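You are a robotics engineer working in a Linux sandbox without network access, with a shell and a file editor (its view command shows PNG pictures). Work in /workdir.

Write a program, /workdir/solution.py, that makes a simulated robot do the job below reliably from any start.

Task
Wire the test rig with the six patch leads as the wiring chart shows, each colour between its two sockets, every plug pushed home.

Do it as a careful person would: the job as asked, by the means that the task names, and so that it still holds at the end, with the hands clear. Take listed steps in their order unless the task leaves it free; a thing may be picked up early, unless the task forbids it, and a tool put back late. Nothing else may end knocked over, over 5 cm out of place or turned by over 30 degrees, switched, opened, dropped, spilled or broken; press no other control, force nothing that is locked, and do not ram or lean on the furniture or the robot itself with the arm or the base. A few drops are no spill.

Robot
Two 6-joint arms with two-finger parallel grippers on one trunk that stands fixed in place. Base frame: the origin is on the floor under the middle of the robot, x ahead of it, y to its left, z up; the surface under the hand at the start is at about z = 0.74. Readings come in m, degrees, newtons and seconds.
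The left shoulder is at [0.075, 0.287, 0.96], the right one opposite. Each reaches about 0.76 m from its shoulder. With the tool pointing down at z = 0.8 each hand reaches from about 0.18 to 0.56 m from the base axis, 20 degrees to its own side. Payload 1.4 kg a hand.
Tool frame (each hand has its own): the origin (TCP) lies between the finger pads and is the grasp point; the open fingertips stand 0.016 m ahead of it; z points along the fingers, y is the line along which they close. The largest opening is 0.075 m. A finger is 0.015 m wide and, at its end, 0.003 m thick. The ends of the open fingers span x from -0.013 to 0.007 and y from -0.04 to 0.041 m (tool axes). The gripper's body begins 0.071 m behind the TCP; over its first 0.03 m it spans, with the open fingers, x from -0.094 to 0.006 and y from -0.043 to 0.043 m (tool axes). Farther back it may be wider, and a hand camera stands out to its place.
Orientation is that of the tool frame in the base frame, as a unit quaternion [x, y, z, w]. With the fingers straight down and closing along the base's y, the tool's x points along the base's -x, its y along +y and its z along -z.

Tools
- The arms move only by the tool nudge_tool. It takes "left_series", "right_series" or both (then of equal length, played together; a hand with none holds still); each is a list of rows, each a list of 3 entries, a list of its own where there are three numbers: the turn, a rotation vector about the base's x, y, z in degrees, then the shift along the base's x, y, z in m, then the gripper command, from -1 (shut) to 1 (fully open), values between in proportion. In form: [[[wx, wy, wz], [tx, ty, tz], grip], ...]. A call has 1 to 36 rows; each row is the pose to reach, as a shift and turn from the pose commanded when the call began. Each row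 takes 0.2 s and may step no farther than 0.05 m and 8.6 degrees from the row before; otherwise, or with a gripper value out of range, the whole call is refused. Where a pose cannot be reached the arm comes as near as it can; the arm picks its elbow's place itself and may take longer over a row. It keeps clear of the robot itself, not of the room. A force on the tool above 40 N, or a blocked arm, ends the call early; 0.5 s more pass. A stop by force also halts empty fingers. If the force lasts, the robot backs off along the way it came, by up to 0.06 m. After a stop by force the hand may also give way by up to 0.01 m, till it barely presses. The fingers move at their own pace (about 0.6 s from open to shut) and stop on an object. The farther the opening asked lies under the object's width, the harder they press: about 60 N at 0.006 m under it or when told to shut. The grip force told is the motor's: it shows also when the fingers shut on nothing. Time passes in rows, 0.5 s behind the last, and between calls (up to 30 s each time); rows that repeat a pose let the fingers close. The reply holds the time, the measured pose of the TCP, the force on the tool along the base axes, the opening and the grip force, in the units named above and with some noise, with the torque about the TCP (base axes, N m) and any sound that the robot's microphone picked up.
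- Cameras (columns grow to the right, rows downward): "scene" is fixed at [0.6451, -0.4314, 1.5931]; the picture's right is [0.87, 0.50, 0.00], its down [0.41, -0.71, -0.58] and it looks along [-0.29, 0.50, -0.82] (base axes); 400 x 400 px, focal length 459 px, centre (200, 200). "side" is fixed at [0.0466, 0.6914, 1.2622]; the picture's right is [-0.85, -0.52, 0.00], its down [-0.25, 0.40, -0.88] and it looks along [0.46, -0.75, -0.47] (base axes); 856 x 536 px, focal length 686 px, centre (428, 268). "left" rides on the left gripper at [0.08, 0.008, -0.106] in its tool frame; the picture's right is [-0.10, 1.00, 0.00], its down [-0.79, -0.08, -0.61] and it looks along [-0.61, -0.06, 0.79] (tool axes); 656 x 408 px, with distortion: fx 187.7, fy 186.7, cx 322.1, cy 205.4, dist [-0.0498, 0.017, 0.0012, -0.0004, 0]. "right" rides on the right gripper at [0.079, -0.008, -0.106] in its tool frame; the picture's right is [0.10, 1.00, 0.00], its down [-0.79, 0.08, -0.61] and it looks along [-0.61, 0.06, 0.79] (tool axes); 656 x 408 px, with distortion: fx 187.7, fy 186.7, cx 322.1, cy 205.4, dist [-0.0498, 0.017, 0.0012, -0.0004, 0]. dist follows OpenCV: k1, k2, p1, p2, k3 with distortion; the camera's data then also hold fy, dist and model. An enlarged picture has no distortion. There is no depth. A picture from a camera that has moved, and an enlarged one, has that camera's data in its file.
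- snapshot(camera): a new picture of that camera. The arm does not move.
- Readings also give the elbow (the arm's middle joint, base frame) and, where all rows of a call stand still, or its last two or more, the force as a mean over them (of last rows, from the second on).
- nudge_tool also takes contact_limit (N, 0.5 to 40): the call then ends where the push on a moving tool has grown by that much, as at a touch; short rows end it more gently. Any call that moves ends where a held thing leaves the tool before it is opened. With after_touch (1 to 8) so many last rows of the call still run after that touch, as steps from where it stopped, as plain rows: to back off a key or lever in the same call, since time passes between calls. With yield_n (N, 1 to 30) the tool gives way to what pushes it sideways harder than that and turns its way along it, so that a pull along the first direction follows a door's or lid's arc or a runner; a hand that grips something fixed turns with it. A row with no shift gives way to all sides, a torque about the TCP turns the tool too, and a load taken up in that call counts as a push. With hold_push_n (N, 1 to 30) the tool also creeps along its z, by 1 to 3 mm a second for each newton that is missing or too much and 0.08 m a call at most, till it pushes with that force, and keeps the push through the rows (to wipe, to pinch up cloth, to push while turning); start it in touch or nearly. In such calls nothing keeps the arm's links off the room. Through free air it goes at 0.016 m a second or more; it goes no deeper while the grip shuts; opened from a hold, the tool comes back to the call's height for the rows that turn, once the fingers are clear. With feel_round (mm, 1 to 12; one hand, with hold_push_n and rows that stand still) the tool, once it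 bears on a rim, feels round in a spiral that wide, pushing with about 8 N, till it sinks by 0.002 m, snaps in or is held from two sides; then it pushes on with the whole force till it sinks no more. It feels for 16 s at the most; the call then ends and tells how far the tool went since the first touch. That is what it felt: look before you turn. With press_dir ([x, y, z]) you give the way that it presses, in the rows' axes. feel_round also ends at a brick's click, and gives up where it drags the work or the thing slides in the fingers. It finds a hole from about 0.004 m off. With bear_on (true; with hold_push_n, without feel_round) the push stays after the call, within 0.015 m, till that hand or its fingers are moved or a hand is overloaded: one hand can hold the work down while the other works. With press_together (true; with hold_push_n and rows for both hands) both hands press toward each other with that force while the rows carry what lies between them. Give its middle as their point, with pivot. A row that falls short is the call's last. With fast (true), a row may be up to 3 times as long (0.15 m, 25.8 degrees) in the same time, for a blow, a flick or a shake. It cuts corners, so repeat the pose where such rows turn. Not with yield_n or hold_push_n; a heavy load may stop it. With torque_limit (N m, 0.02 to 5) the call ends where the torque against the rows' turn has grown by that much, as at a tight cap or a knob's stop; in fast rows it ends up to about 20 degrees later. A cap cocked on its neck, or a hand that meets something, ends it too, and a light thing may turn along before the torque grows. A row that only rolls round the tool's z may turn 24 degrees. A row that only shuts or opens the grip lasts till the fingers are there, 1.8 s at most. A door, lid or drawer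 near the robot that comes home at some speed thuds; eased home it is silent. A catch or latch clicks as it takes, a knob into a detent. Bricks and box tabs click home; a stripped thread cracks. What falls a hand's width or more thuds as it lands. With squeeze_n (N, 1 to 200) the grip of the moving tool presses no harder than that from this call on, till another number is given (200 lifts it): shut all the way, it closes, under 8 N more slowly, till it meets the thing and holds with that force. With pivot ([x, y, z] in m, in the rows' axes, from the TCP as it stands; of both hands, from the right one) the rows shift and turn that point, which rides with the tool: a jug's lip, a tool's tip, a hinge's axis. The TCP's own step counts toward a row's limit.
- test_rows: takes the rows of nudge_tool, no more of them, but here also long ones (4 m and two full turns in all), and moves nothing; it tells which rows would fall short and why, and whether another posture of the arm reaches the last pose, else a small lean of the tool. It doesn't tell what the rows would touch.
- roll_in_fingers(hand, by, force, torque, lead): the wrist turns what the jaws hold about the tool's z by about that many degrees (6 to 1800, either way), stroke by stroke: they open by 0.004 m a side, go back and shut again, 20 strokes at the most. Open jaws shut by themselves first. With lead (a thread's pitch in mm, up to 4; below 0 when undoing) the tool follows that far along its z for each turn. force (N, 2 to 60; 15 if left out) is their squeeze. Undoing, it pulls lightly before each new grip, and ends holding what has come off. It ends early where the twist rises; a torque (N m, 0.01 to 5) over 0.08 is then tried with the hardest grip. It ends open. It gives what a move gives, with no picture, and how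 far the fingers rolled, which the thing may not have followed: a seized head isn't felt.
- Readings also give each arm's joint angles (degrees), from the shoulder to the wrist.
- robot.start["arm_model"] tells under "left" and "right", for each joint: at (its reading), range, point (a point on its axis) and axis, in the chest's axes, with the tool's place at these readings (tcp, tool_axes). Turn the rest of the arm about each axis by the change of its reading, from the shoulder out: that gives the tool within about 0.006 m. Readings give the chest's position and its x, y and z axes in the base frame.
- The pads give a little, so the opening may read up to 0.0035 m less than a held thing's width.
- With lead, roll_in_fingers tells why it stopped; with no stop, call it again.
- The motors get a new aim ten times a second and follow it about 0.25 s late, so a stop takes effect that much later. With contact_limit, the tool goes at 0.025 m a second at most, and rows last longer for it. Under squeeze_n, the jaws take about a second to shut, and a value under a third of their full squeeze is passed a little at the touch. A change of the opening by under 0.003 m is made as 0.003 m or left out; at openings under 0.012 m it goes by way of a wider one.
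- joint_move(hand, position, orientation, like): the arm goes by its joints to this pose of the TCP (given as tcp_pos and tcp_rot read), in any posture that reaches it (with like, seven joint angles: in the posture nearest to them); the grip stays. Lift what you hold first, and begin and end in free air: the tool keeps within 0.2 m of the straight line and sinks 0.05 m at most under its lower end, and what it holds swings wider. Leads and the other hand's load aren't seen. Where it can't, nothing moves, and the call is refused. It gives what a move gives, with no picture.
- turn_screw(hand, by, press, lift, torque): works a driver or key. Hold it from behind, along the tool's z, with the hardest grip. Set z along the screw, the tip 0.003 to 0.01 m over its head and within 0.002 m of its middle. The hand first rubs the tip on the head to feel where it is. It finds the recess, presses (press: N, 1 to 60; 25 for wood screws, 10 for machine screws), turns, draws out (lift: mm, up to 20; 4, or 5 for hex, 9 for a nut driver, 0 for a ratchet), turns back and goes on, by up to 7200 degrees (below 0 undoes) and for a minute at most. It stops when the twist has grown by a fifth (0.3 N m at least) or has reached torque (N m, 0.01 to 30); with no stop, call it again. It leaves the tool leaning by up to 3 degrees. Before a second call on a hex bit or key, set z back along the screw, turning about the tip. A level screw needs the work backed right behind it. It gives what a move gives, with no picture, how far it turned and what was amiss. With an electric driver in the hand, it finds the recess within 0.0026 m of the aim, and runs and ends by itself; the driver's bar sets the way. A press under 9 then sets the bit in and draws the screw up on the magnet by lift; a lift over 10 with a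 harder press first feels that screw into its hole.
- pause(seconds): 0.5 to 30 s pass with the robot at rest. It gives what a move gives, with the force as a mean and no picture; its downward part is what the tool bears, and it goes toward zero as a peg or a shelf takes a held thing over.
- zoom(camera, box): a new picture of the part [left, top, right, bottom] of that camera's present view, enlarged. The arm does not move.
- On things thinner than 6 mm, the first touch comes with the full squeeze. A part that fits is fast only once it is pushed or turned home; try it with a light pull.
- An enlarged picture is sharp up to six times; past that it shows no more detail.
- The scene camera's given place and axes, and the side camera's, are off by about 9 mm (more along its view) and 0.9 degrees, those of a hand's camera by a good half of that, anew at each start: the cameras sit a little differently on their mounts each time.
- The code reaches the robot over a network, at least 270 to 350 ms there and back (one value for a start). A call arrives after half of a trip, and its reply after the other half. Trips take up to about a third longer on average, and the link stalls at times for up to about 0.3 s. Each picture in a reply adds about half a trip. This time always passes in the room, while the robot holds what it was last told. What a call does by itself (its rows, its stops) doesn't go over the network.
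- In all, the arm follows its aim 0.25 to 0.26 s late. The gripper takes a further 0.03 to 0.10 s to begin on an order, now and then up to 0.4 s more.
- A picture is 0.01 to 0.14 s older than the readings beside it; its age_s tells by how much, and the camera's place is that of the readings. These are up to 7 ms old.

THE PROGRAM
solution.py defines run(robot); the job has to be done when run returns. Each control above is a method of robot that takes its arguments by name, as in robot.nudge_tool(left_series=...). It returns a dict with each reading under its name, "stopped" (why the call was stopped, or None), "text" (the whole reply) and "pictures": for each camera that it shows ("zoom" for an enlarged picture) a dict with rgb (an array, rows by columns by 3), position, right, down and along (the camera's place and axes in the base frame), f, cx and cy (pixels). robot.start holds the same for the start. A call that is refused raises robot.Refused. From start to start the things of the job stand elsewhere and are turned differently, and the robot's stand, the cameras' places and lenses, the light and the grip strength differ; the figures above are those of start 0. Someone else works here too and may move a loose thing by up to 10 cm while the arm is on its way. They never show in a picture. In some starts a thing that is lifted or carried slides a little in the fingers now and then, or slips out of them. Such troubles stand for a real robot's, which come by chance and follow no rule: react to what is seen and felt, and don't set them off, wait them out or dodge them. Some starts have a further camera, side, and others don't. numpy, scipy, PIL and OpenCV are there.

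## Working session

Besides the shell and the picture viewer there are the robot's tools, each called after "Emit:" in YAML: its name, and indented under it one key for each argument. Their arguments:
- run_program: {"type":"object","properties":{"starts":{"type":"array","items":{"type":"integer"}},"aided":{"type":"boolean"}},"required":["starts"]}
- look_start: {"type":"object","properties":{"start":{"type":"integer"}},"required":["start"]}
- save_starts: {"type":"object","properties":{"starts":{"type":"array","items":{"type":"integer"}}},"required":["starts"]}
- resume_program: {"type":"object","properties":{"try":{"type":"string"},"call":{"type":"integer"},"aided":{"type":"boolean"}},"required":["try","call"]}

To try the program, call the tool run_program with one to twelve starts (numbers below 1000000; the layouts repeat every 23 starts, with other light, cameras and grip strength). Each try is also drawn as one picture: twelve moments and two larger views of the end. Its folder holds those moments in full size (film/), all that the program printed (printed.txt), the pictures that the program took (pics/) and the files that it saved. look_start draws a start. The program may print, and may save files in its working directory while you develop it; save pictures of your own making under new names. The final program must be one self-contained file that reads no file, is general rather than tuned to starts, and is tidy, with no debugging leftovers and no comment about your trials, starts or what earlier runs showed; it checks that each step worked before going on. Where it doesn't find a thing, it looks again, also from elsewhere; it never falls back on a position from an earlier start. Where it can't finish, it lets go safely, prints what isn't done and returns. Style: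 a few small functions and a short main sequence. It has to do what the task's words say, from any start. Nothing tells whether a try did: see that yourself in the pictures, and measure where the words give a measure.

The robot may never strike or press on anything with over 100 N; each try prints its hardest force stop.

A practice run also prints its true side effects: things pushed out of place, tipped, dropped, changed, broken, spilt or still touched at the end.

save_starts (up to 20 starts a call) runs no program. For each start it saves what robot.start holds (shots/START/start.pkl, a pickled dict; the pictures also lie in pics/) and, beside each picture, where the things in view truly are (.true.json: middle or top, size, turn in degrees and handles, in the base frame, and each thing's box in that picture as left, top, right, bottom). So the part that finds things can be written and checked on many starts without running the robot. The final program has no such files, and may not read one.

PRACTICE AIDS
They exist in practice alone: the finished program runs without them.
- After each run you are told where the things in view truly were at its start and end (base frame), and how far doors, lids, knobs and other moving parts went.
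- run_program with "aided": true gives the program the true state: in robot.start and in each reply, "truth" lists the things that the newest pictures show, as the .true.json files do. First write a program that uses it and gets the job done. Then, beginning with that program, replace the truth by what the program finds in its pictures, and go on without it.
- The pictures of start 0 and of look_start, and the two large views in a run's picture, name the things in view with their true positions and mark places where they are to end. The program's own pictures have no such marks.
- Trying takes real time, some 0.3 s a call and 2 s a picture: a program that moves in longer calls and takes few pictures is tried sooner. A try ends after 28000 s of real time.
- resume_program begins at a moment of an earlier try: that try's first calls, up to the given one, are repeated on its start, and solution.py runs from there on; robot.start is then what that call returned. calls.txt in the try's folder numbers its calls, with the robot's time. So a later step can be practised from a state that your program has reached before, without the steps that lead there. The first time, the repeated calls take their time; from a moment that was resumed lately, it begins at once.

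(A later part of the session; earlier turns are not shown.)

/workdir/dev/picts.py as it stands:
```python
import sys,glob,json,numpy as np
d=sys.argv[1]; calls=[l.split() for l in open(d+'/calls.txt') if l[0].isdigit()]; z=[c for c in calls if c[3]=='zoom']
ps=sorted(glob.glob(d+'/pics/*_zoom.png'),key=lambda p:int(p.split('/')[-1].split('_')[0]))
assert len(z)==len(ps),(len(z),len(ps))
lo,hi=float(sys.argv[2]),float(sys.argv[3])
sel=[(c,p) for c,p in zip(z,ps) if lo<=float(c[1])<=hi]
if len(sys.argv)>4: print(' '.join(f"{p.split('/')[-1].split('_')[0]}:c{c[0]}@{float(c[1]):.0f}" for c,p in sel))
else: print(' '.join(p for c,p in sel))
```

Emit:
run_program:
  starts: [9213,9200,9201,9202,9203,9205,9207,9208,9211,9216,9219,9221]

```text
start 9213: the program ran to its end; ended at 1398 s after 670 calls; force stops 0; side effects: none; picture: runs/044_start9213/film.png
truly, at the start (base frame, m): red patch lead middle [0.397, -0.309, 0.742]; red plug middle [0.498, -0.355, 0.746], turned 74.0 degrees; red plug middle [0.507, -0.322, 0.746], turned 74.0 degrees; orange patch lead middle [0.44, 0.262, 0.742]; orange plug middle [0.539, 0.212, 0.746], turned 72.0 degrees; orange plug middle [0.549, 0.244, 0.746], turned 72.0 degrees; black patch lead middle [0.346, -0.094, 0.742]; black plug middle [0.372, 0.013, 0.746], turned 175.0 degrees; black plug middle [0.339, 0.016, 0.746], turned 175.0 degrees; yellow patch lead middle [0.257, -0.048, 0.742]; yellow plug middle [0.262, -0.159, 0.746], turned 12.0 degrees; yellow plug middle [0.295, -0.152, 0.746], turned 12.0 degrees; white patch lead middle [0.362, 0.202, 0.742]; white plug middle [0.468, 0.168, 0.746], turned 81.0 degrees; white plug middle [0.473, 0.201, 0.746], turned 81.0 degrees; blue patch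 lead middle [0.245, -0.191, 0.742]
truly, at the end (base frame, m): red patch lead middle [0.524, 0.053, 0.8]; red plug middle [0.448, 0.068, 0.783], turned -91.0 degrees; red plug middle [0.512, 0.068, 0.783], turned -15.0 degrees; orange patch lead middle [0.498, -0.016, 0.834]; orange plug middle [0.448, -0.032, 0.783], turned 90.0 degrees; orange plug middle [0.448, 0.032, 0.783], turned 25.0 degrees; black patch lead middle [0.456, -0.033, 0.814]; black plug middle [0.448, -0.071, 0.783], turned -92.0 degrees; black plug middle [0.512, 0.032, 0.783], turned -57.0 degrees; yellow patch lead middle [0.495, -0.037, 0.794]; yellow plug middle [0.512, -0.054, 0.783], turned -84.0 degrees; yellow plug middle [0.448, -0.11, 0.783], turned -39.0 degrees; white patch lead middle [0.522, -0.187, 0.792]; white plug middle [0.512, -0.14, 0.783], turned -119.0 degrees; white plug middle [0.448, -0.188, 0.783], turned -32.0 degrees; blue patch lead middle [0.493, -0.138, 0.801]
white lead: the helping hand does not get to the plug
orange lead: the hand does not get to the plug
All twelve plugs are home.

start 9200: the program ran to its end; ended at 1501 s after 743 calls; force stops 2, the hardest at 40 N; side effects: none; picture: runs/044_start9200/film.png
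truly, at the start (base frame, m): red patch lead middle [0.254, -0.335, 0.742]; red plug middle [0.354, -0.288, 0.746], turned 124.0 degrees; red plug middle [0.335, -0.259, 0.746], turned 124.0 degrees; orange patch lead middle [0.279, 0.238, 0.742]; orange plug middle [0.39, 0.243, 0.746], turned 101.0 degrees; orange plug middle [0.383, 0.276, 0.746], turned 101.0 degrees; black patch lead middle [0.371, -0.047, 0.744]; black plug middle [0.353, 0.063, 0.746], turned -157.0 degrees; black plug middle [0.322, 0.049, 0.746], turned -157.0 degrees; yellow patch lead middle [0.298, -0.048, 0.742]; yellow plug middle [0.319, -0.157, 0.746], turned 20.0 degrees; yellow plug middle [0.351, -0.145, 0.746], turned 20.0 degrees; white patch lead middle [0.397, 0.208, 0.742]; white plug middle [0.501, 0.18, 0.746], turned 78.0 degrees; white plug middle [0.508, 0.214, 0.746], turned 78.0 degrees; blue patch lead middle [0.347, -0.213, 0.742]
truly, at the end (base frame, m): red patch lead middle [0.474, 0.09, 0.81]; red plug middle [0.448, 0.118, 0.783], turned -87.0 degrees; red plug middle [0.512, 0.118, 0.783], turned 13.0 degrees; orange patch lead middle [0.5, 0.047, 0.83]; orange plug middle [0.448, 0.018, 0.783], turned 83.0 degrees; orange plug middle [0.448, 0.082, 0.783], turned 37.0 degrees; black patch lead middle [0.476, 0.012, 0.807]; black plug middle [0.512, 0.082, 0.783], turned 94.0 degrees; black plug middle [0.448, -0.021, 0.783], turned -98.0 degrees; yellow patch lead middle [0.523, -0.035, 0.79]; yellow plug middle [0.512, -0.004, 0.783], turned -82.0 degrees; yellow plug middle [0.448, -0.06, 0.783], turned -38.0 degrees; white patch lead middle [0.485, -0.075, 0.814]; white plug middle [0.448, -0.138, 0.783], turned -44.0 degrees; white plug middle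 [0.512, -0.09, 0.783], turned 90.0 degrees; blue patch lead middle [0.479, -0.147, 0.794]
red lead: no loose plug lies within reach
red lead: no loose plug lies within reach
All twelve plugs are home.

start 9201: the program ran to its end; ended at 1273 s after 596 calls; force stops 0; side effects: none; picture: runs/044_start9201/film.png
truly, at the start (base frame, m): red patch lead middle [0.48, -0.157, 0.742]; red plug middle [0.589, -0.165, 0.746], turned 91.0 degrees; red plug middle [0.588, -0.131, 0.746], turned 91.0 degrees; orange patch lead middle [0.534, 0.357, 0.742]; orange plug middle [0.644, 0.344, 0.746], turned 92.0 degrees; orange plug middle [0.642, 0.378, 0.746], turned 92.0 degrees; black patch lead middle [0.413, 0.111, 0.742]; black plug middle [0.399, 0.221, 0.746], turned -164.0 degrees; black plug middle [0.366, 0.212, 0.746], turned -164.0 degrees; yellow patch lead middle [0.363, 0.05, 0.742]; yellow plug middle [0.33, -0.056, 0.746], turned -9.0 degrees; yellow plug middle [0.363, -0.061, 0.746], turned -9.0 degrees; white patch lead middle [0.415, 0.306, 0.742]; white plug middle [0.525, 0.292, 0.746], turned 92.0 degrees; white plug middle [0.524, 0.326, 0.746], turned 92.0 degrees; blue patch lead middle [0.334, -0.092, 0.742]
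truly, at the end (base frame, m): red patch lead middle [0.559, 0.248, 0.796]; red plug middle [0.562, 0.218, 0.783], turned 158.0 degrees; red plug middle [0.498, 0.218, 0.783], turned -80.0 degrees; orange patch lead middle [0.546, 0.138, 0.854]; orange plug middle [0.498, 0.118, 0.783], turned 91.0 degrees; orange plug middle [0.498, 0.182, 0.783], turned 55.0 degrees; black patch lead middle [0.561, 0.142, 0.796]; black plug middle [0.562, 0.182, 0.783], turned 145.0 degrees; black plug middle [0.498, 0.079, 0.783], turned -90.0 degrees; yellow patch lead middle [0.535, 0.094, 0.798]; yellow plug middle [0.562, 0.096, 0.783], turned -135.0 degrees; yellow plug middle [0.498, 0.04, 0.783], turned 80.0 degrees; white patch lead middle [0.565, -0.055, 0.847]; white plug middle [0.498, -0.038, 0.783], turned 81.0 degrees; white plug middle [0.562, 0.01, 0.783], turned 35.0 degrees; blue patch lead middle [0.558, 0.023, 0.862]
All twelve plugs are home.

start 9202: the program ran to its end; ended at 1346 s after 633 calls; force stops 0; side effects: none; picture: runs/044_start9202/film.png
truly, at the start (base frame, m): red patch lead middle [0.381, -0.293, 0.742]; red plug middle [0.489, -0.317, 0.746], turned 86.0 degrees; red plug middle [0.491, -0.283, 0.746], turned 86.0 degrees; orange patch lead middle [0.464, 0.255, 0.742]; orange plug middle [0.574, 0.236, 0.746], turned 89.0 degrees; orange plug middle [0.574, 0.27, 0.746], turned 89.0 degrees; black patch lead middle [0.348, -0.122, 0.742]; black plug middle [0.349, -0.033, 0.746], turned 167.0 degrees; black plug middle [0.315, -0.025, 0.746], turned 167.0 degrees; yellow patch lead middle [0.25, -0.02, 0.742]; yellow plug middle [0.272, -0.129, 0.746], turned 20.0 degrees; yellow plug middle [0.303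, -0.117, 0.746], turned 20.0 degrees; white patch lead middle [0.279, 0.151, 0.742]; white plug middle [0.389, 0.164, 0.746], turned 106.0 degrees; white plug middle [0.38, 0.197, 0.746], turned 106.0 degrees; blue patch lead middle [0.358, -0.206, 0.742]
truly, at the end (base frame, m): red patch lead middle [0.512, 0.15, 0.802]; red plug middle [0.512, 0.118, 0.783], turned 102.0 degrees; red plug middle [0.448, 0.118, 0.783], turned -79.0 degrees; orange patch lead middle [0.479, 0.053, 0.797]; orange plug middle [0.448, 0.018, 0.783], turned 82.0 degrees; orange plug middle [0.448, 0.082, 0.783], turned 36.0 degrees; black patch lead middle [0.517, 0.011, 0.802]; black plug middle [0.448, -0.021, 0.783], turned -98.0 degrees; black plug middle [0.512, 0.082, 0.783], turned -44.0 degrees; yellow patch lead middle [0.522, -0.035, 0.791]; yellow plug middle [0.448, -0.06, 0.783], turned -39.0 degrees; yellow plug middle [0.512, -0.004, 0.783], turned 97.0 degrees; white patch lead middle [0.47, -0.083, 0.805]; white plug middle [0.448, -0.138, 0.783], turned 131.0 degrees; white plug middle [0.512, -0.09, 0.783], turned -1.0 degrees; blue patch lead middle [0.465, -0.143, 0.826]
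yellow lead: the black lead lies in the way
All twelve plugs are home.

start 9203: the program ran to its end; ended at 1431 s after 695 calls; force stops 2, the hardest at 40 N; side effects: none; picture: runs/044_start9203/film.png
truly, at the start (base frame, m): red patch lead middle [0.359, -0.277, 0.742]; red plug middle [0.46, -0.303, 0.746], turned 71.0 degrees; red plug middle [0.471, -0.271, 0.746], turned 71.0 degrees; orange patch lead middle [0.42, 0.285, 0.742]; orange plug middle [0.528, 0.257, 0.746], turned 84.0 degrees; orange plug middle [0.531, 0.291, 0.746], turned 84.0 degrees; black patch lead middle [0.368, -0.059, 0.742]; black plug middle [0.346, 0.051, 0.746], turned -155.0 degrees; black plug middle [0.315, 0.036, 0.746], turned -155.0 degrees; yellow patch lead middle [0.227, 0.054, 0.742]; yellow plug middle [0.242, -0.056, 0.746], turned 17.0 degrees; yellow plug middle [0.275, -0.046, 0.746], turned 17.0 degrees; white patch lead middle [0.382, 0.183, 0.742]; white plug middle [0.492, 0.169, 0.746], turned 92.0 degrees; white plug middle [0.491, 0.203, 0.746], turned 92.0 degrees; blue patch lead middle [0.279, -0.25, 0.742]
truly, at the end (base frame, m): red patch lead middle [0.486, 0.066, 0.836]; red plug middle [0.512, 0.118, 0.783], turned 87.0 degrees; red plug middle [0.448, 0.118, 0.783], turned -81.0 degrees; orange patch lead middle [0.501, 0.039, 0.831]; orange plug middle [0.448, 0.018, 0.783], turned 83.0 degrees; orange plug middle [0.448, 0.082, 0.783], turned 55.0 degrees; black patch lead middle [0.466, 0.017, 0.806]; black plug middle [0.512, 0.082, 0.783], turned 136.0 degrees; black plug middle [0.448, -0.021, 0.783], turned -99.0 degrees; yellow patch lead middle [0.523, -0.034, 0.791]; yellow plug middle [0.512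, -0.004, 0.783], turned -79.0 degrees; yellow plug middle [0.448, -0.06, 0.783], turned -38.0 degrees; white patch lead middle [0.527, -0.134, 0.794]; white plug middle [0.512, -0.09, 0.783], turned -57.0 degrees; white plug middle [0.448, -0.138, 0.783], turned -91.0 degrees; blue patch lead middle [0.516, -0.087, 0.814]
yellow lead: the black lead lies in the way
blue lead: no loose plug lies within reach
All twelve plugs are home.

start 9205: the program ran to its end; ended at 1697 s after 805 calls; force stops 0; side effects: none; picture: runs/044_start9205/film.png
truly, at the start (base frame, m): red patch lead middle [0.442, -0.323, 0.742]; red plug middle [0.546, -0.359, 0.746], turned 80.0 degrees; red plug middle [0.552, -0.325, 0.746], turned 80.0 degrees; orange patch lead middle [0.515, 0.232, 0.742]; orange plug middle [0.618, 0.192, 0.746], turned 78.0 degrees; orange plug middle [0.625, 0.225, 0.746], turned 78.0 degrees; black patch lead middle [0.413, -0.158, 0.742]; black plug middle [0.394, -0.048, 0.746], turned -160.0 degrees; black plug middle [0.362, -0.06, 0.746], turned -160.0 degrees; yellow patch lead middle [0.324, -0.095, 0.742]; yellow plug middle [0.296, -0.202, 0.746], turned -6.0 degrees; yellow plug middle [0.329, -0.205, 0.746], turned -6.0 degrees; white patch lead middle [0.411, 0.204, 0.742]; white plug middle [0.504, 0.144, 0.746], turned 66.0 degrees; white plug middle [0.518, 0.175, 0.746], turned 66.0 degrees; blue patch lead middle [0.313, -0.257, 0.742]
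truly, at the end (base frame, m): red patch lead middle [0.515, 0.044, 0.806]; red plug middle [0.562, 0.068, 0.783], turned -150.0 degrees; red plug middle [0.498, 0.068, 0.783], turned 103.0 degrees; orange patch lead middle [0.485, -0.019, 0.801]; orange plug middle [0.498, 0.032, 0.783], turned -23.0 degrees; orange plug middle [0.498, -0.032, 0.783], turned 36.0 degrees; black patch lead middle [0.578, -0.024, 0.805]; black plug middle [0.562, 0.032, 0.783], turned -82.0 degrees; black plug middle [0.498, -0.071, 0.783], turned -58.0 degrees; yellow patch lead middle [0.571, -0.085, 0.794]; yellow plug middle [0.498, -0.11, 0.783], turned -45.0 degrees; yellow plug middle [0.562, -0.054, 0.783], turned 112.0 degrees; white patch lead middle [0.569, -0.183, 0.79]; white plug middle [0.562, -0.14, 0.783], turned -87.0 degrees; white plug middle [0.498, -0.188, 0.783], turned -81.0 degrees; blue patch lead middle [0.559, -0.189, 0.801]
yellow lead: the black lead lies in the way
yellow lead: the black lead lies in the way
orange lead: the helping hand missed the plug
orange lead: the helping hand missed the plug
All twelve plugs are home.

start 9207: the program ran to its end; ended at 1281 s after 598 calls; force stops 0; side effects: none; picture: runs/044_start9207/film.png
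truly, at the start (base frame, m): red patch lead middle [0.376, -0.383, 0.742]; red plug middle [0.483, -0.408, 0.746], turned 85.0 degrees; red plug middle [0.486, -0.374, 0.746], turned 85.0 degrees; orange patch lead middle [0.414, 0.135, 0.742]; orange plug middle [0.522, 0.161, 0.746], turned 113.0 degrees; orange plug middle [0.509, 0.192, 0.746], turned 113.0 degrees; black patch lead middle [0.409, -0.147, 0.742]; black plug middle [0.401, -0.037, 0.746], turned -167.0 degrees; black plug middle [0.368, -0.045, 0.746], turned -167.0 degrees; yellow patch lead middle [0.314, -0.134, 0.742]; yellow plug middle [0.325, -0.244, 0.746], turned 15.0 degrees; yellow plug middle [0.358, -0.235, 0.746], turned 15.0 degrees; white patch lead middle [0.305, 0.071, 0.742]; white plug middle [0.407, 0.028, 0.746], turned 76.0 degrees; white plug middle [0.415, 0.061, 0.746], turned 76.0 degrees; blue patch lead middle [0.373, -0.299, 0.742]
truly, at the end (base frame, m): red patch lead middle [0.539, 0.048, 0.802]; red plug middle [0.562, 0.018, 0.783], turned 178.0 degrees; red plug middle [0.498, 0.018, 0.783], turned 122.0 degrees; orange patch lead middle [0.552, -0.034, 0.812]; orange plug middle [0.498, -0.082, 0.783], turned -57.0 degrees; orange plug middle [0.498, -0.018, 0.783], turned 95.0 degrees; black patch lead middle [0.571, -0.072, 0.798]; black plug middle [0.498, -0.121, 0.783], turned -58.0 degrees; black plug middle [0.562, -0.018, 0.783], turned 97.0 degrees; yellow patch lead middle [0.574, -0.134, 0.793]; yellow plug middle [0.562, -0.104, 0.783], turned -92.0 degrees; yellow plug middle [0.498, -0.16, 0.783], turned -47.0 degrees; white patch lead middle [0.551, -0.184, 0.794]; white plug middle [0.562, -0.19, 0.783], turned 169.0 degrees; white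 plug middle [0.498, -0.238, 0.783], turned 121.0 degrees; blue patch lead middle [0.524, -0.185, 0.819]
All twelve plugs are home.

start 9208: the program ran to its end; ended at 1318 s after 662 calls; force stops 0; side effects: none; picture: runs/044_start9208/film.png
truly, at the start (base frame, m): red patch lead middle [0.507, -0.205, 0.747]; red plug middle [0.602, -0.261, 0.746], turned 74.0 degrees; red plug middle [0.611, -0.228, 0.746], turned 74.0 degrees; orange patch lead middle [0.488, 0.321, 0.742]; orange plug middle [0.597, 0.302, 0.746], turned 89.0 degrees; orange plug middle [0.598, 0.336, 0.746], turned 89.0 degrees; black patch lead middle [0.42, 0.007, 0.742]; black plug middle [0.397, 0.117, 0.746], turned -152.0 degrees; black plug middle [0.367, 0.101, 0.746], turned -152.0 degrees; yellow patch lead middle [0.345, 0.023, 0.742]; yellow plug middle [0.304, -0.073, 0.746], turned -26.0 degrees; yellow plug middle [0.334, -0.088, 0.746], turned -26.0 degrees; white patch lead middle [0.45, 0.265, 0.742]; white plug middle [0.555, 0.228, 0.746], turned 79.0 degrees; white plug middle [0.561, 0.261, 0.746], turned 79.0 degrees; blue patch lead middle [0.426, -0.212, 0.742]
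truly, at the end (base frame, m): red patch lead middle [0.568, 0.185, 0.793]; red plug middle [0.562, 0.168, 0.783], turned 146.0 degrees; red plug middle [0.498, 0.168, 0.783], turned -79.0 degrees; orange patch lead middle [0.466, 0.094, 0.849]; orange plug middle [0.498, 0.068, 0.783], turned 84.0 degrees; orange plug middle [0.498, 0.132, 0.783], turned -33.0 degrees; black patch lead middle [0.533, 0.051, 0.822]; black plug middle [0.562, 0.132, 0.783], turned 137.0 degrees; black plug middle [0.498, 0.029, 0.783], turned -98.0 degrees; yellow patch lead middle [0.55, -0.005, 0.815]; yellow plug middle [0.498, -0.01, 0.783], turned 85.0 degrees; yellow plug middle [0.562, 0.046, 0.783], turned -43.0 degrees; white patch lead middle [0.509, -0.065, 0.803]; white plug middle [0.562, -0.04, 0.783], turned 178.0 degrees; white plug middle [0.498, -0.088, 0.783], turned 132.0 degrees; blue patch lead middle [0.569, -0.025, 0.837]
yellow lead: the black lead lies in the way
blue lead: the red lead lies in the way
All twelve plugs are home.

start 9211: the program ran to its end; ended at 1375 s after 675 calls; force stops 0; side effects: none; picture: runs/044_start9211/film.png
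truly, at the start (base frame, m): red patch lead middle [0.389, -0.344, 0.742]; red plug middle [0.491, -0.303, 0.746], turned 121.0 degrees; red plug middle [0.474, -0.274, 0.746], turned 121.0 degrees; orange patch lead middle [0.503, 0.213, 0.742]; orange plug middle [0.61, 0.241, 0.746], turned 113.0 degrees; orange plug middle [0.597, 0.273, 0.746], turned 113.0 degrees; black patch lead middle [0.42, -0.069, 0.742]; black plug middle [0.407, 0.042, 0.746], turned -160.0 degrees; black plug middle [0.375, 0.031, 0.746], turned -160.0 degrees; yellow patch lead middle [0.362, 0.067, 0.742]; yellow plug middle [0.311, -0.029, 0.746], turned -25.0 degrees; yellow plug middle [0.342, -0.044, 0.746], turned -25.0 degrees; white patch lead middle [0.399, 0.198, 0.744]; white plug middle [0.507, 0.174, 0.746], turned 87.0 degrees; white plug middle [0.509, 0.208, 0.746], turned 85.0 degrees; blue patch lead middle [0.409, -0.212, 0.742]
truly, at the end (base frame, m): red patch lead middle [0.573, 0.117, 0.795]; red plug middle [0.562, 0.118, 0.783], turned 137.0 degrees; red plug middle [0.498, 0.118, 0.783], turned -80.0 degrees; orange patch lead middle [0.535, 0.031, 0.865]; orange plug middle [0.498, 0.018, 0.783], turned 91.0 degrees; orange plug middle [0.498, 0.082, 0.783], turned 45.0 degrees; black patch lead middle [0.521, 0.014, 0.805]; black plug middle [0.562, 0.082, 0.783], turned 169.0 degrees; black plug middle [0.498, -0.021, 0.783], turned -100.0 degrees; yellow patch lead middle [0.567, -0.064, 0.811]; yellow plug middle [0.498, -0.06, 0.783], turned -98.0 degrees; yellow plug middle [0.562, -0.004, 0.783], turned -55.0 degrees; white patch lead middle [0.573, -0.138, 0.8]; white plug middle [0.498, -0.138, 0.783], turned -50.0 degrees; white plug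 middle [0.562, -0.09, 0.783], turned 101.0 degrees; blue patch lead middle [0.573, -0.081, 0.829]
black lead: no loose plug lies within reach
All twelve plugs are home.

start 9216: the program ran to its end; ended at 1259 s after 613 calls; force stops 0; side effects: none; picture: runs/044_start9216/film.png
truly, at the start (base frame, m): red patch lead middle [0.479, -0.187, 0.742]; red plug middle [0.586, -0.212, 0.746], turned 86.0 degrees; red plug middle [0.589, -0.178, 0.746], turned 86.0 degrees; orange patch lead middle [0.318, 0.425, 0.742]; orange plug middle [0.4, 0.349, 0.746], turned 56.0 degrees; orange plug middle [0.419, 0.378, 0.746], turned 56.0 degrees; black patch lead middle [0.418, 0.129, 0.744]; black plug middle [0.416, 0.239, 0.746], turned -166.0 degrees; black plug middle [0.383, 0.231, 0.746], turned -166.0 degrees; yellow patch lead middle [0.378, 0.053, 0.742]; yellow plug middle [0.3, -0.026, 0.746], turned -36.0 degrees; yellow plug middle [0.328, -0.046, 0.746], turned -36.0 degrees; white patch lead middle [0.422, 0.334, 0.742]; white plug middle [0.521, 0.317, 0.746], turned 70.0 degrees; white plug middle [0.532, 0.349, 0.746], turned 70.0 degrees; blue patch lead middle [0.286, -0.107, 0.742]
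truly, at the end (base frame, m): red patch lead middle [0.57, 0.184, 0.82]; red plug middle [0.562, 0.218, 0.783], turned 103.0 degrees; red plug middle [0.498, 0.218, 0.783], turned -77.0 degrees; orange patch lead middle [0.551, 0.145, 0.847]; orange plug middle [0.498, 0.118, 0.784], turned 100.0 degrees; orange plug middle [0.498, 0.182, 0.783], turned 58.0 degrees; black patch lead middle [0.53, 0.118, 0.808]; black plug middle [0.562, 0.182, 0.783], turned 103.0 degrees; black plug middle [0.498, 0.079, 0.783], turned -87.0 degrees; yellow patch lead middle [0.575, 0.062, 0.799]; yellow plug middle [0.498, 0.04, 0.783], turned -96.0 degrees; yellow plug middle [0.562, 0.096, 0.783], turned -42.0 degrees; white patch lead middle [0.557, -0.048, 0.805]; white plug middle [0.498, -0.038, 0.783], turned 76.0 degrees; white plug middle [0.562, 0.01, 0.783], turned -52.0 degrees; blue patch lead middle [0.571, 0.021, 0.836]
All twelve plugs are home.

start 9219: the program ran to its end; ended at 1421 s after 686 calls; force stops 1, the hardest at 40 N; side effects: none; picture: runs/044_start9219/film.png
truly, at the start (base frame, m): red patch lead middle [0.4, -0.299, 0.742]; red plug middle [0.51, -0.307, 0.746], turned 95.0 degrees; red plug middle [0.508, -0.273, 0.746], turned 95.0 degrees; orange patch lead middle [0.282, 0.283, 0.743]; orange plug middle [0.387, 0.247, 0.746], turned 79.0 degrees; orange plug middle [0.393, 0.28, 0.746], turned 80.0 degrees; black patch lead middle [0.317, -0.077, 0.743]; black plug middle [0.321, 0.034, 0.746], turned -173.0 degrees; black plug middle [0.287, 0.029, 0.746], turned -172.0 degrees; yellow patch lead middle [0.274, -0.016, 0.742]; yellow plug middle [0.222, -0.113, 0.746], turned -20.0 degrees; yellow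 plug middle [0.254, -0.124, 0.746], turned -20.0 degrees; white patch lead middle [0.36, 0.245, 0.742]; white plug middle [0.46, 0.197, 0.746], turned 73.0 degrees; white plug middle [0.469, 0.23, 0.746], turned 73.0 degrees; blue patch lead middle [0.319, -0.251, 0.742]
truly, at the end (base frame, m): red patch lead middle [0.467, 0.141, 0.797]; red plug middle [0.398, 0.118, 0.783], turned -79.0 degrees; red plug middle [0.462, 0.118, 0.783], turned -63.0 degrees; orange patch lead middle [0.409, 0.057, 0.796]; orange plug middle [0.398, 0.018, 0.783], turned 82.0 degrees; orange plug middle [0.398, 0.082, 0.783], turned 31.0 degrees; black patch lead middle [0.462, 0.036, 0.799]; black plug middle [0.462, 0.082, 0.783], turned 138.0 degrees; black plug middle [0.398, -0.021, 0.783], turned 142.0 degrees; yellow patch lead middle [0.484, -0.051, 0.818]; yellow plug middle [0.462, -0.004, 0.783], turned -84.0 degrees; yellow plug middle [0.398, -0.06, 0.783], turned -38.0 degrees; white patch lead middle [0.471, -0.151, 0.834]; white plug middle [0.398, -0.138, 0.783], turned -48.0 degrees; white plug middle [0.462, -0.09, 0.783], turned 142.0 degrees; blue patch lead middle [0.431, -0.083, 0.823]
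black lead: no loose plug lies within reach
black lead: the fingers missed the plug
orange lead: the fingers missed the plug
All twelve plugs are home.

start 9221: the program ran to its end; ended at 1293 s after 622 calls; force stops 0; side effects: none; picture: runs/044_start9221/film.png
truly, at the start (base frame, m): red patch lead middle [0.33, -0.292, 0.742]; red plug middle [0.437, -0.317, 0.746], turned 86.0 degrees; red plug middle [0.44, -0.283, 0.746], turned 86.0 degrees; orange patch lead middle [0.454, 0.248, 0.742]; orange plug middle [0.561, 0.219, 0.746], turned 86.0 degrees; orange plug middle [0.564, 0.253, 0.746], turned 86.0 degrees; black patch lead middle [0.35, -0.026, 0.742]; black plug middle [0.368, 0.083, 0.746], turned 180.0 degrees; black plug middle [0.334, 0.083, 0.746], turned 180.0 degrees; yellow patch lead middle [0.297, -0.031, 0.742]; yellow plug middle [0.268, -0.138, 0.746], turned -6.0 degrees; yellow plug middle [0.302, -0.141, 0.746], turned -6.0 degrees; white patch lead middle [0.369, 0.151, 0.742]; white plug middle [0.473, 0.188, 0.746], turned 119.0 degrees; white plug middle [0.457, 0.218, 0.746], turned 119.0 degrees; blue patch lead middle [0.302, -0.181, 0.742]
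truly, at the end (base frame, m): red patch lead middle [0.515, 0.153, 0.806]; red plug middle [0.512, 0.118, 0.783], turned 101.0 degrees; red plug middle [0.448, 0.118, 0.783], turned -77.0 degrees; orange patch lead middle [0.471, 0.075, 0.8]; orange plug middle [0.448, 0.018, 0.783], turned 84.0 degrees; orange plug middle [0.448, 0.082, 0.783], turned 38.0 degrees; black patch lead middle [0.528, 0.016, 0.81]; black plug middle [0.448, -0.021, 0.783], turned -97.0 degrees; black plug middle [0.512, 0.082, 0.783], turned -43.0 degrees; yellow patch lead middle [0.497, -0.001, 0.793]; yellow plug middle [0.448, -0.06, 0.783], turned -36.0 degrees; yellow plug middle [0.512, -0.004, 0.783], turned 10.0 degrees; white patch lead middle [0.53, -0.132, 0.796]; white plug middle [0.448, -0.138, 0.783], turned -47.0 degrees; white plug middle [0.512, -0.09, 0.783], turned 106.0 degrees; blue patch lead middle [0.476, -0.158, 0.808]
All twelve plugs are home.
```

```bash
cd /workdir && cmp solution.py dev_old/final_b.py && grep -n "#D\|log(" solution.py | cut -c1-120; ls runs/044_start9216 runs/044_start9216/film; for d in runs/044_*; do echo $d $(ls $d/pics | sort -n | tail -2); done; python3 -c "
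from PIL import Image; print(Image.open('/workdir/runs/044_start9216/film.png').size)"
```

```text
642:    logs = np.log(cv2.GaussianBlur(np.float32(view.rgb), (0, 0), 1.2) + 10)
734:    grey = np.log(cv2.GaussianBlur(np.float32(view.rgb).min(axis=2), (0, 0), 1) + 10)
runs/044_start9216:
calls.txt
film
film.png
pics
printed.txt
solution.py

runs/044_start9216/film:
00_0s.png
01_52s.png
02_92s.png
03_150s.png
04_214s.png
05_308s.png
06_431s.png
07_600s.png
08_822s.png
09_964s.png
10_1130s.png
11_1259s.png
runs/044_start9200 803_zoom.json 803_zoom.png
runs/044_start9201 653_zoom.json 653_zoom.png
runs/044_start9202 691_zoom.json 691_zoom.png
runs/044_start9203 754_zoom.json 754_zoom.png
runs/044_start9205 867_zoom.json 867_zoom.png
runs/044_start9207 656_zoom.json 656_zoom.png
runs/044_start9208 718_zoom.json 718_zoom.png
runs/044_start9211 732_zoom.json 732_zoom.png
runs/044_start9213 727_zoom.json 727_zoom.png
runs/044_start9216 668_zoom.json 668_zoom.png
runs/044_start9219 744_zoom.json 744_zoom.png
runs/044_start9221 679_zoom.json 679_zoom.png
(1280, 1000)
```

View /workdir/runs/044_start9216/film.png

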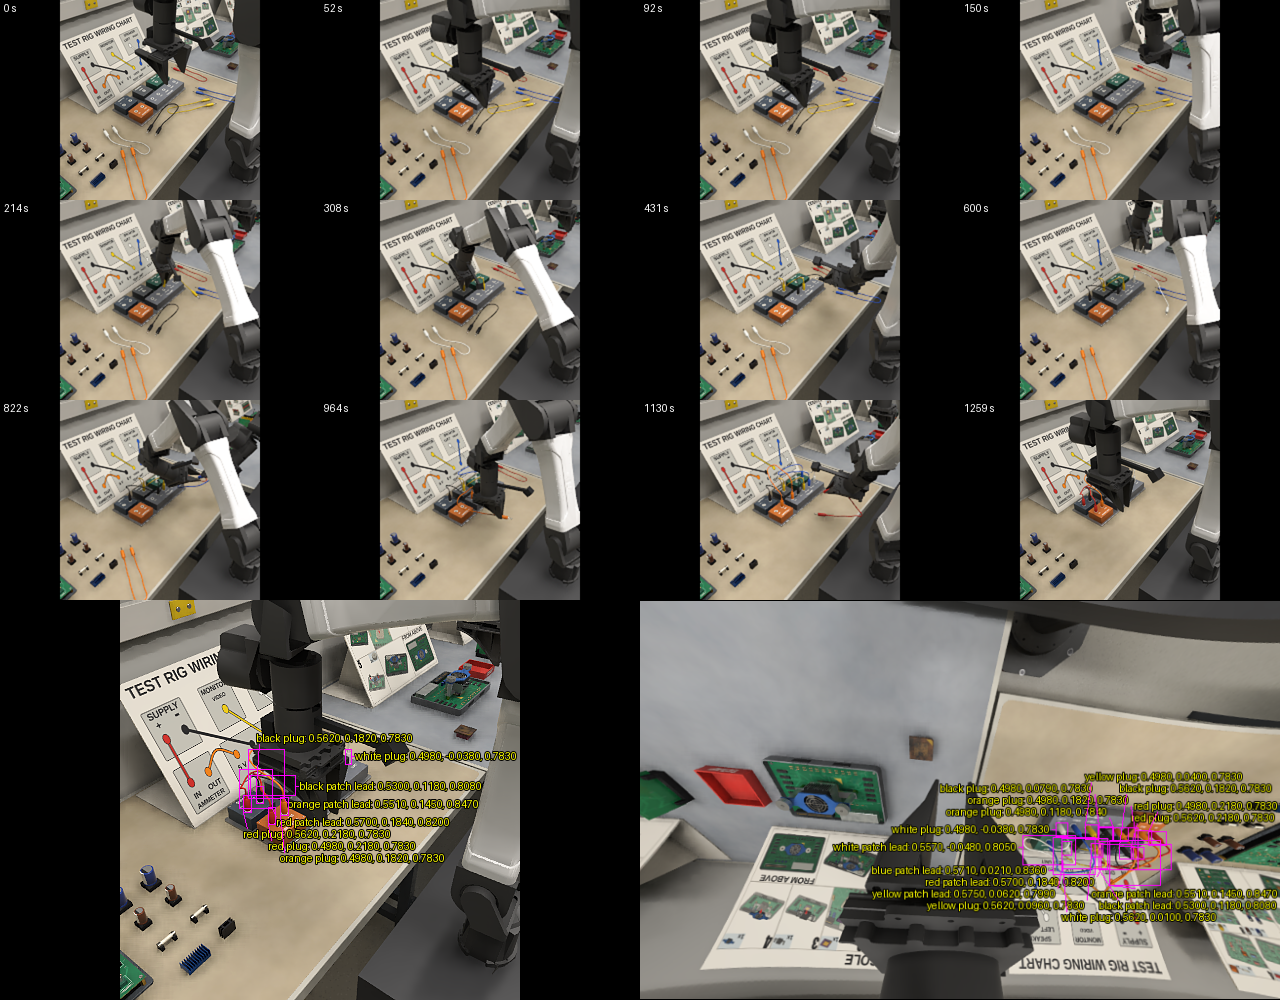

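```bash
cd /workdir && cat > dev/t59.py <<'EOF'
import sys,glob,cv2,numpy as np
out=sys.argv[1]; tiles=[]
for s in sys.argv[2:]:
    ps=sorted(glob.glob(f'runs/044_start{s}/pics/*_zoom.png'),key=lambda p:int(p.split('/')[-1].split('_')[0]))[-1:]
    for p in ps:
        im=cv2.imread(p); h,w=im.shape[:2]
        im=cv2.resize(im,(656,412),interpolation=cv2.INTER_CUBIC)
        im=np.clip(im*1.3,0,255).astype(np.uint8)[::-1,::-1].copy()
        cv2.putText(im,s,(4,16),0,0.6,(0,255,255),2); tiles.append(im)
rows=[np.hstack(tiles[k:k+3]) for k in range(0,len(tiles),3)]
cv2.imwrite(out,np.vstack(rows))
EOF
python3 dev/t59.py v/a.png 9213 9200 9201 9202 9203 9205; python3 dev/t59.py v/b.png 9207 9208 9211 9216 9219 9221
```

```text
(no output)
```

View /workdir/v/a.png

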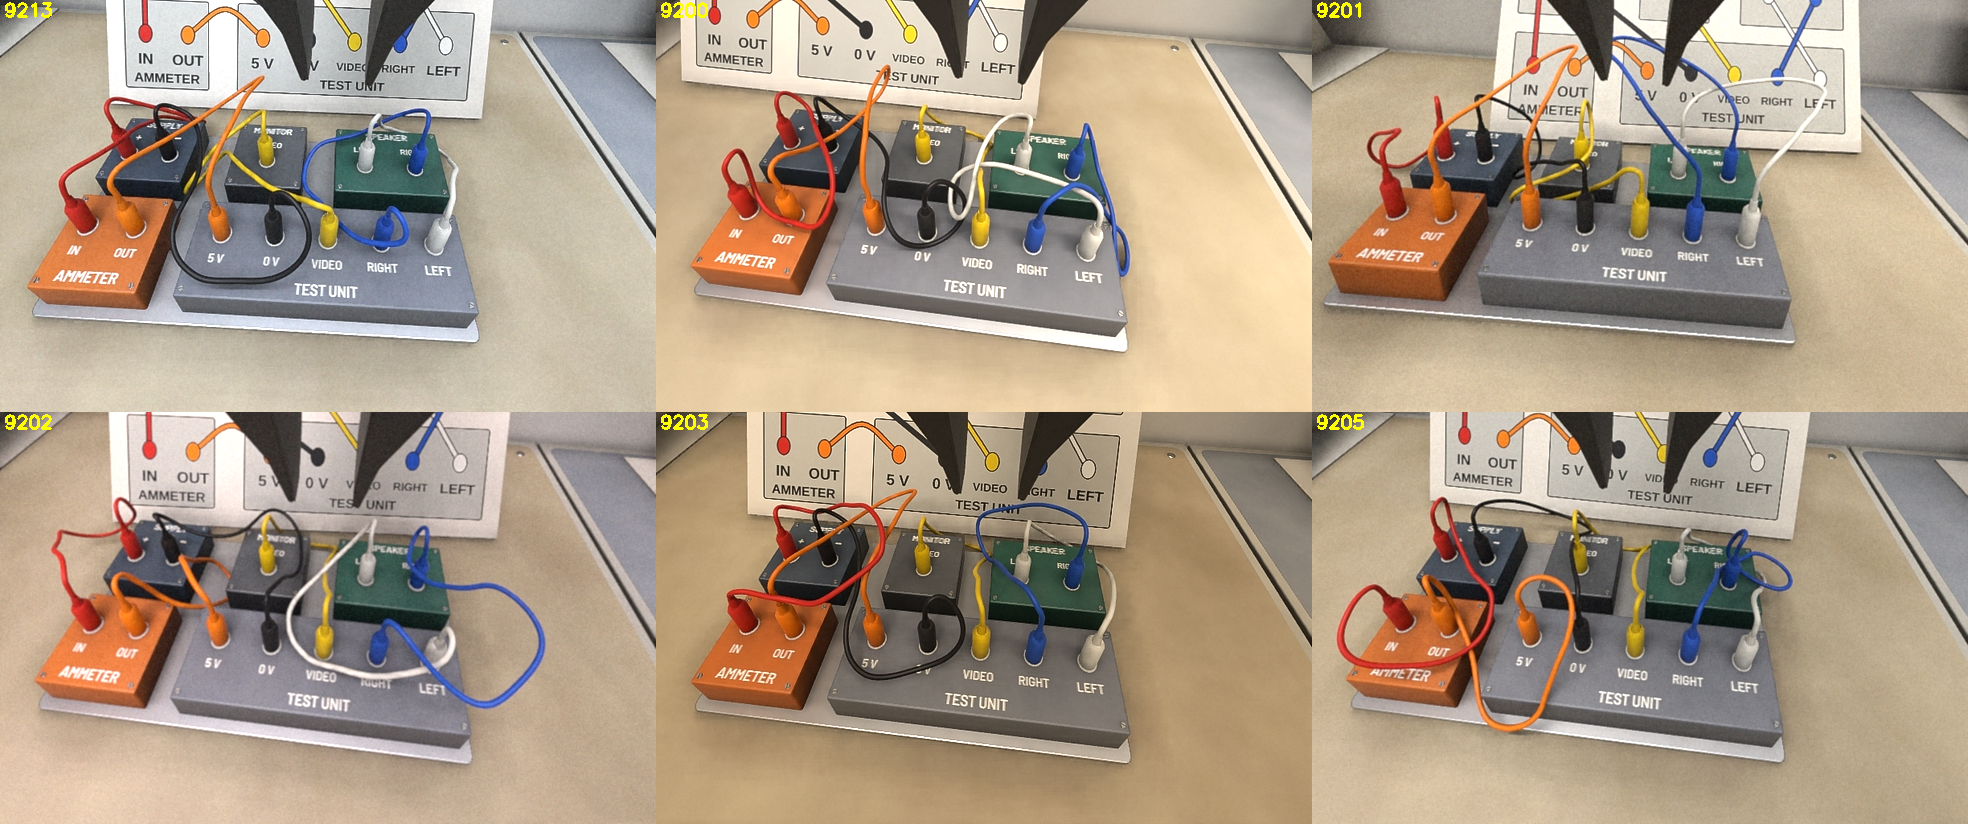

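View /workdir/v/b.png

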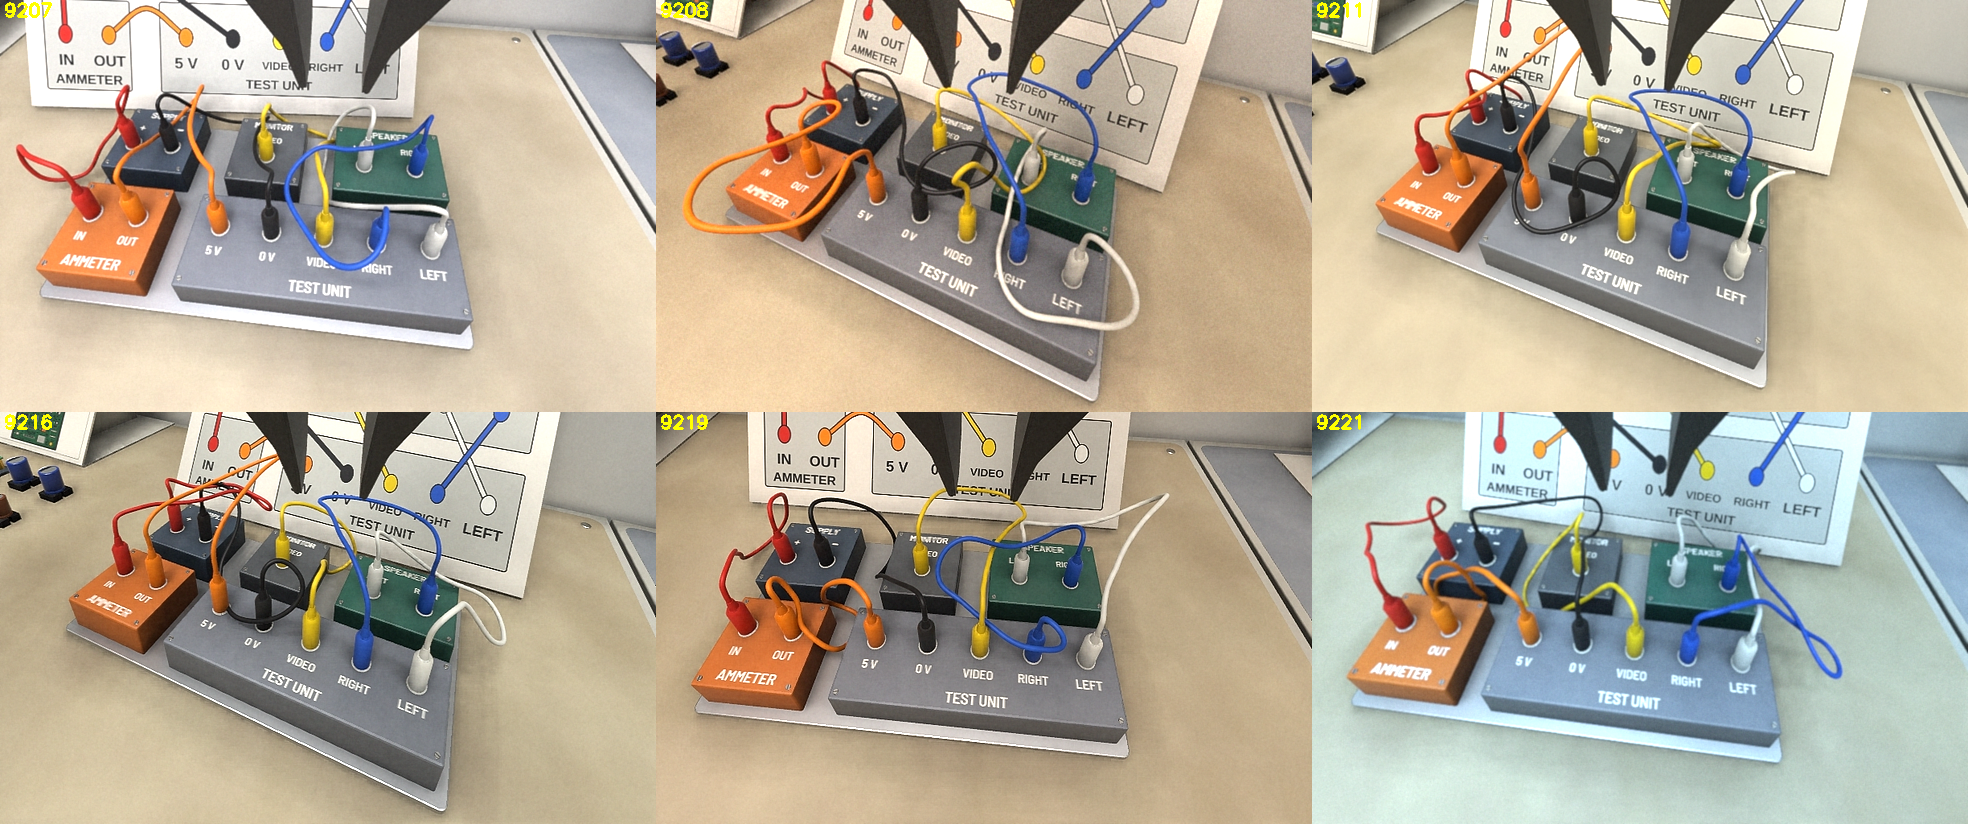

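```bash
cd /workdir && python3 dev/picts.py runs/044_start9216 900 1300 x; grep -n "snap\|pop" runs/044_start9216/calls.txt | head -3; head -3 runs/044_start9216/calls.txt
```

```text
492:c442@925 494:c444@927 502:c452@942 506:c456@949 508:c458@952 510:c460@954 520:c469@976 521:c470@976 536:c485@1006 538:c487@1008 547:c495@1024 552:c500@1034 554:c502@1037 556:c504@1039 572:c519@1073 574:c521@1082 576:c523@1084 587:c534@1107 588:c535@1107 606:c552@1140 608:c554@1142 616:c562@1158 620:c566@1164 622:c568@1167 624:c570@1171 634:c579@1192 635:c580@1193 647:c592@1218 649:c594@1220 660:c605@1242 664:c609@1249 668:c612@1255
1 2.0 s nudge_tool
2 4.4 s nudge_tool
3 4.8 s zoom
```

```bash
cd /workdir && P=runs/044_start9216/pics; python3 - <<'EOF'
import cv2,numpy as np
P='/workdir/runs/044_start9216/pics/'
a=[cv2.imread(P+f'{k}_zoom.png') for k in (538,547,552,554,556)]
b=cv2.imread(P+'668_zoom.png'); b=cv2.resize(b,(656,412))[::-1,::-1]
c=cv2.resize(b[150:230,165:293],(656,412),interpolation=cv2.INTER_CUBIC)
t=[cv2.resize(x,(656,412)) for x in a]+[c]
t=[np.clip(x*1.3,0,255).astype(np.uint8) for x in t]
cv2.imwrite('/workdir/v/a.png',np.vstack([np.hstack(t[:3]),np.hstack(t[3:])]))
EOF
```

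```text
(no output)
```

View /workdir/v/a.png

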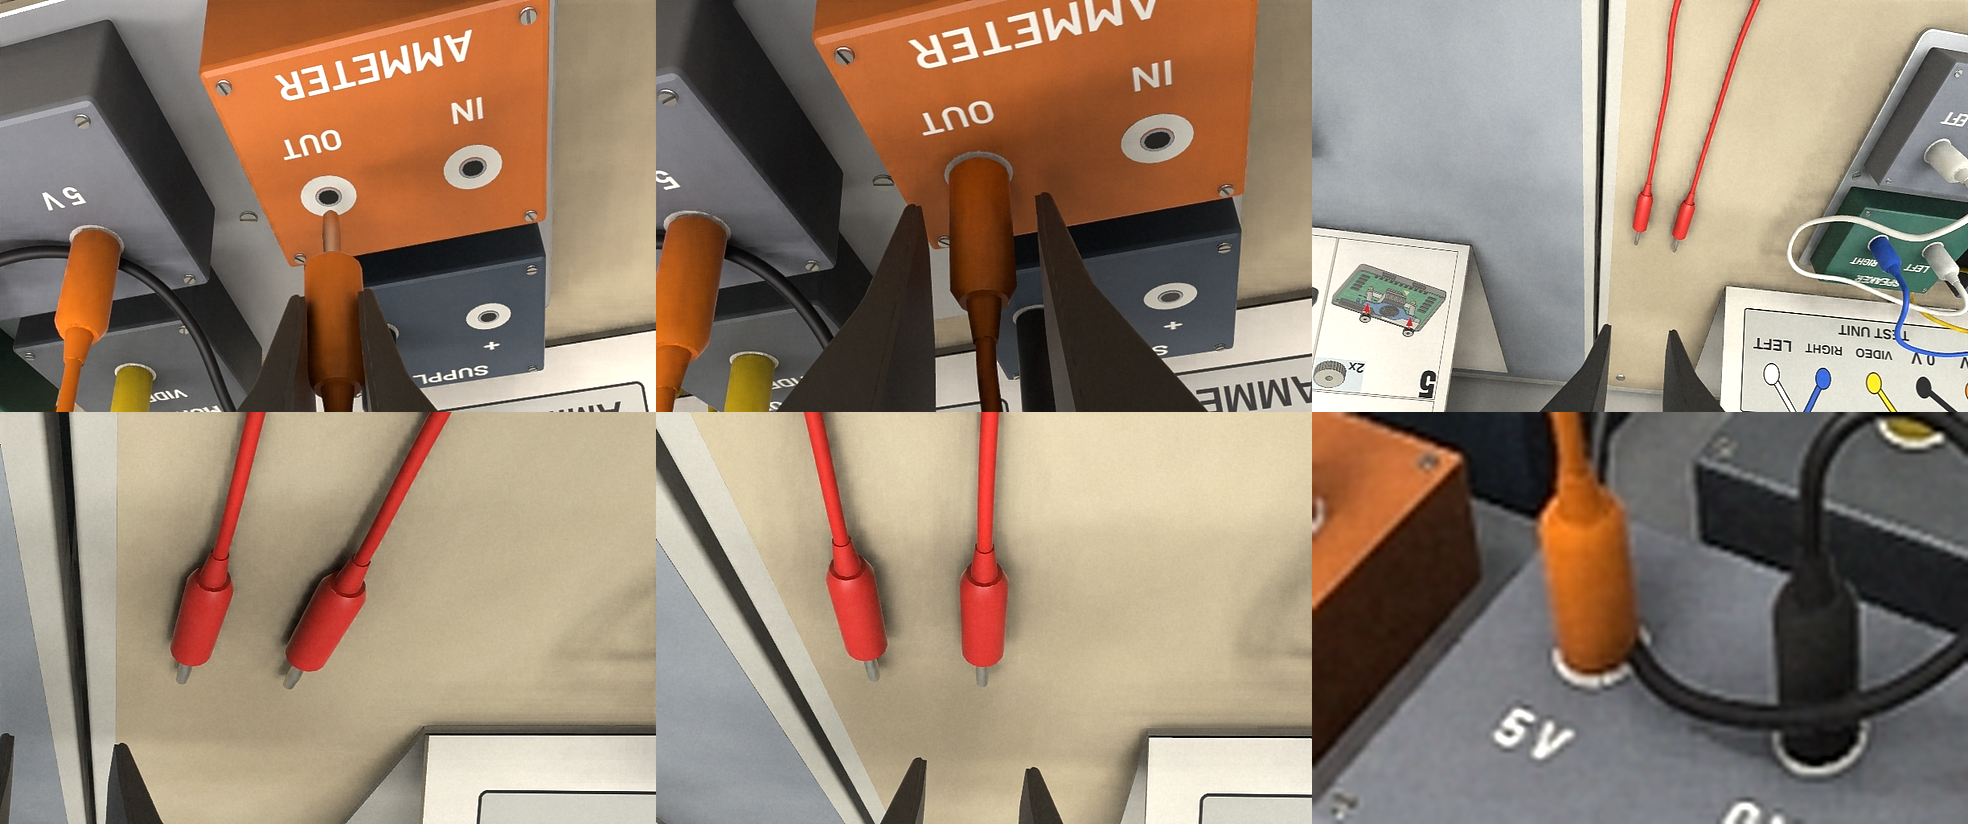

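```bash
cd /workdir && cmp solution.py runs/044_start9216/solution.py && echo same && python3 dev/lint.py && grep -n -i "open(\|pickle\|truth\|debug\|trial\|layout\|todo" solution.py | cut -c1-140; grep -n "^import\|^from\|print(" solution.py | cut -c1-140; cat runs/044_*/printed.txt | sed 's/^[a-z]* lead: //' | sort | uniq -c | sort -rn
```

```text
same
1483 lines 154 functions; longest [(23, 'enter'), (23, 'fit_plug'), (23, 'meeting'), (25, 'regrip')] max width 125 wide 0
6:import functools
7:import itertools
8:import re
10:import cv2
11:import numpy as np
12:from scipy.optimize import least_squares
13:from scipy.spatial.transform import Rotation
1384:    print(f"The plug in {socket} holds, but a cable may be caught under it.")
1457:            print(f"{colour} lead: {setback}")
1482:    print("Not done, no plug is home in: " + ", ".join(left_open) if left_open else "All twelve plugs are home.")
     12 All twelve plugs are home.
      5 the black lead lies in the way
      5 no loose plug lies within reach
      2 the helping hand missed the plug
      2 the fingers missed the plug
      1 the red lead lies in the way
      1 the helping hand does not get to the plug
      1 the hand does not get to the plug
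```

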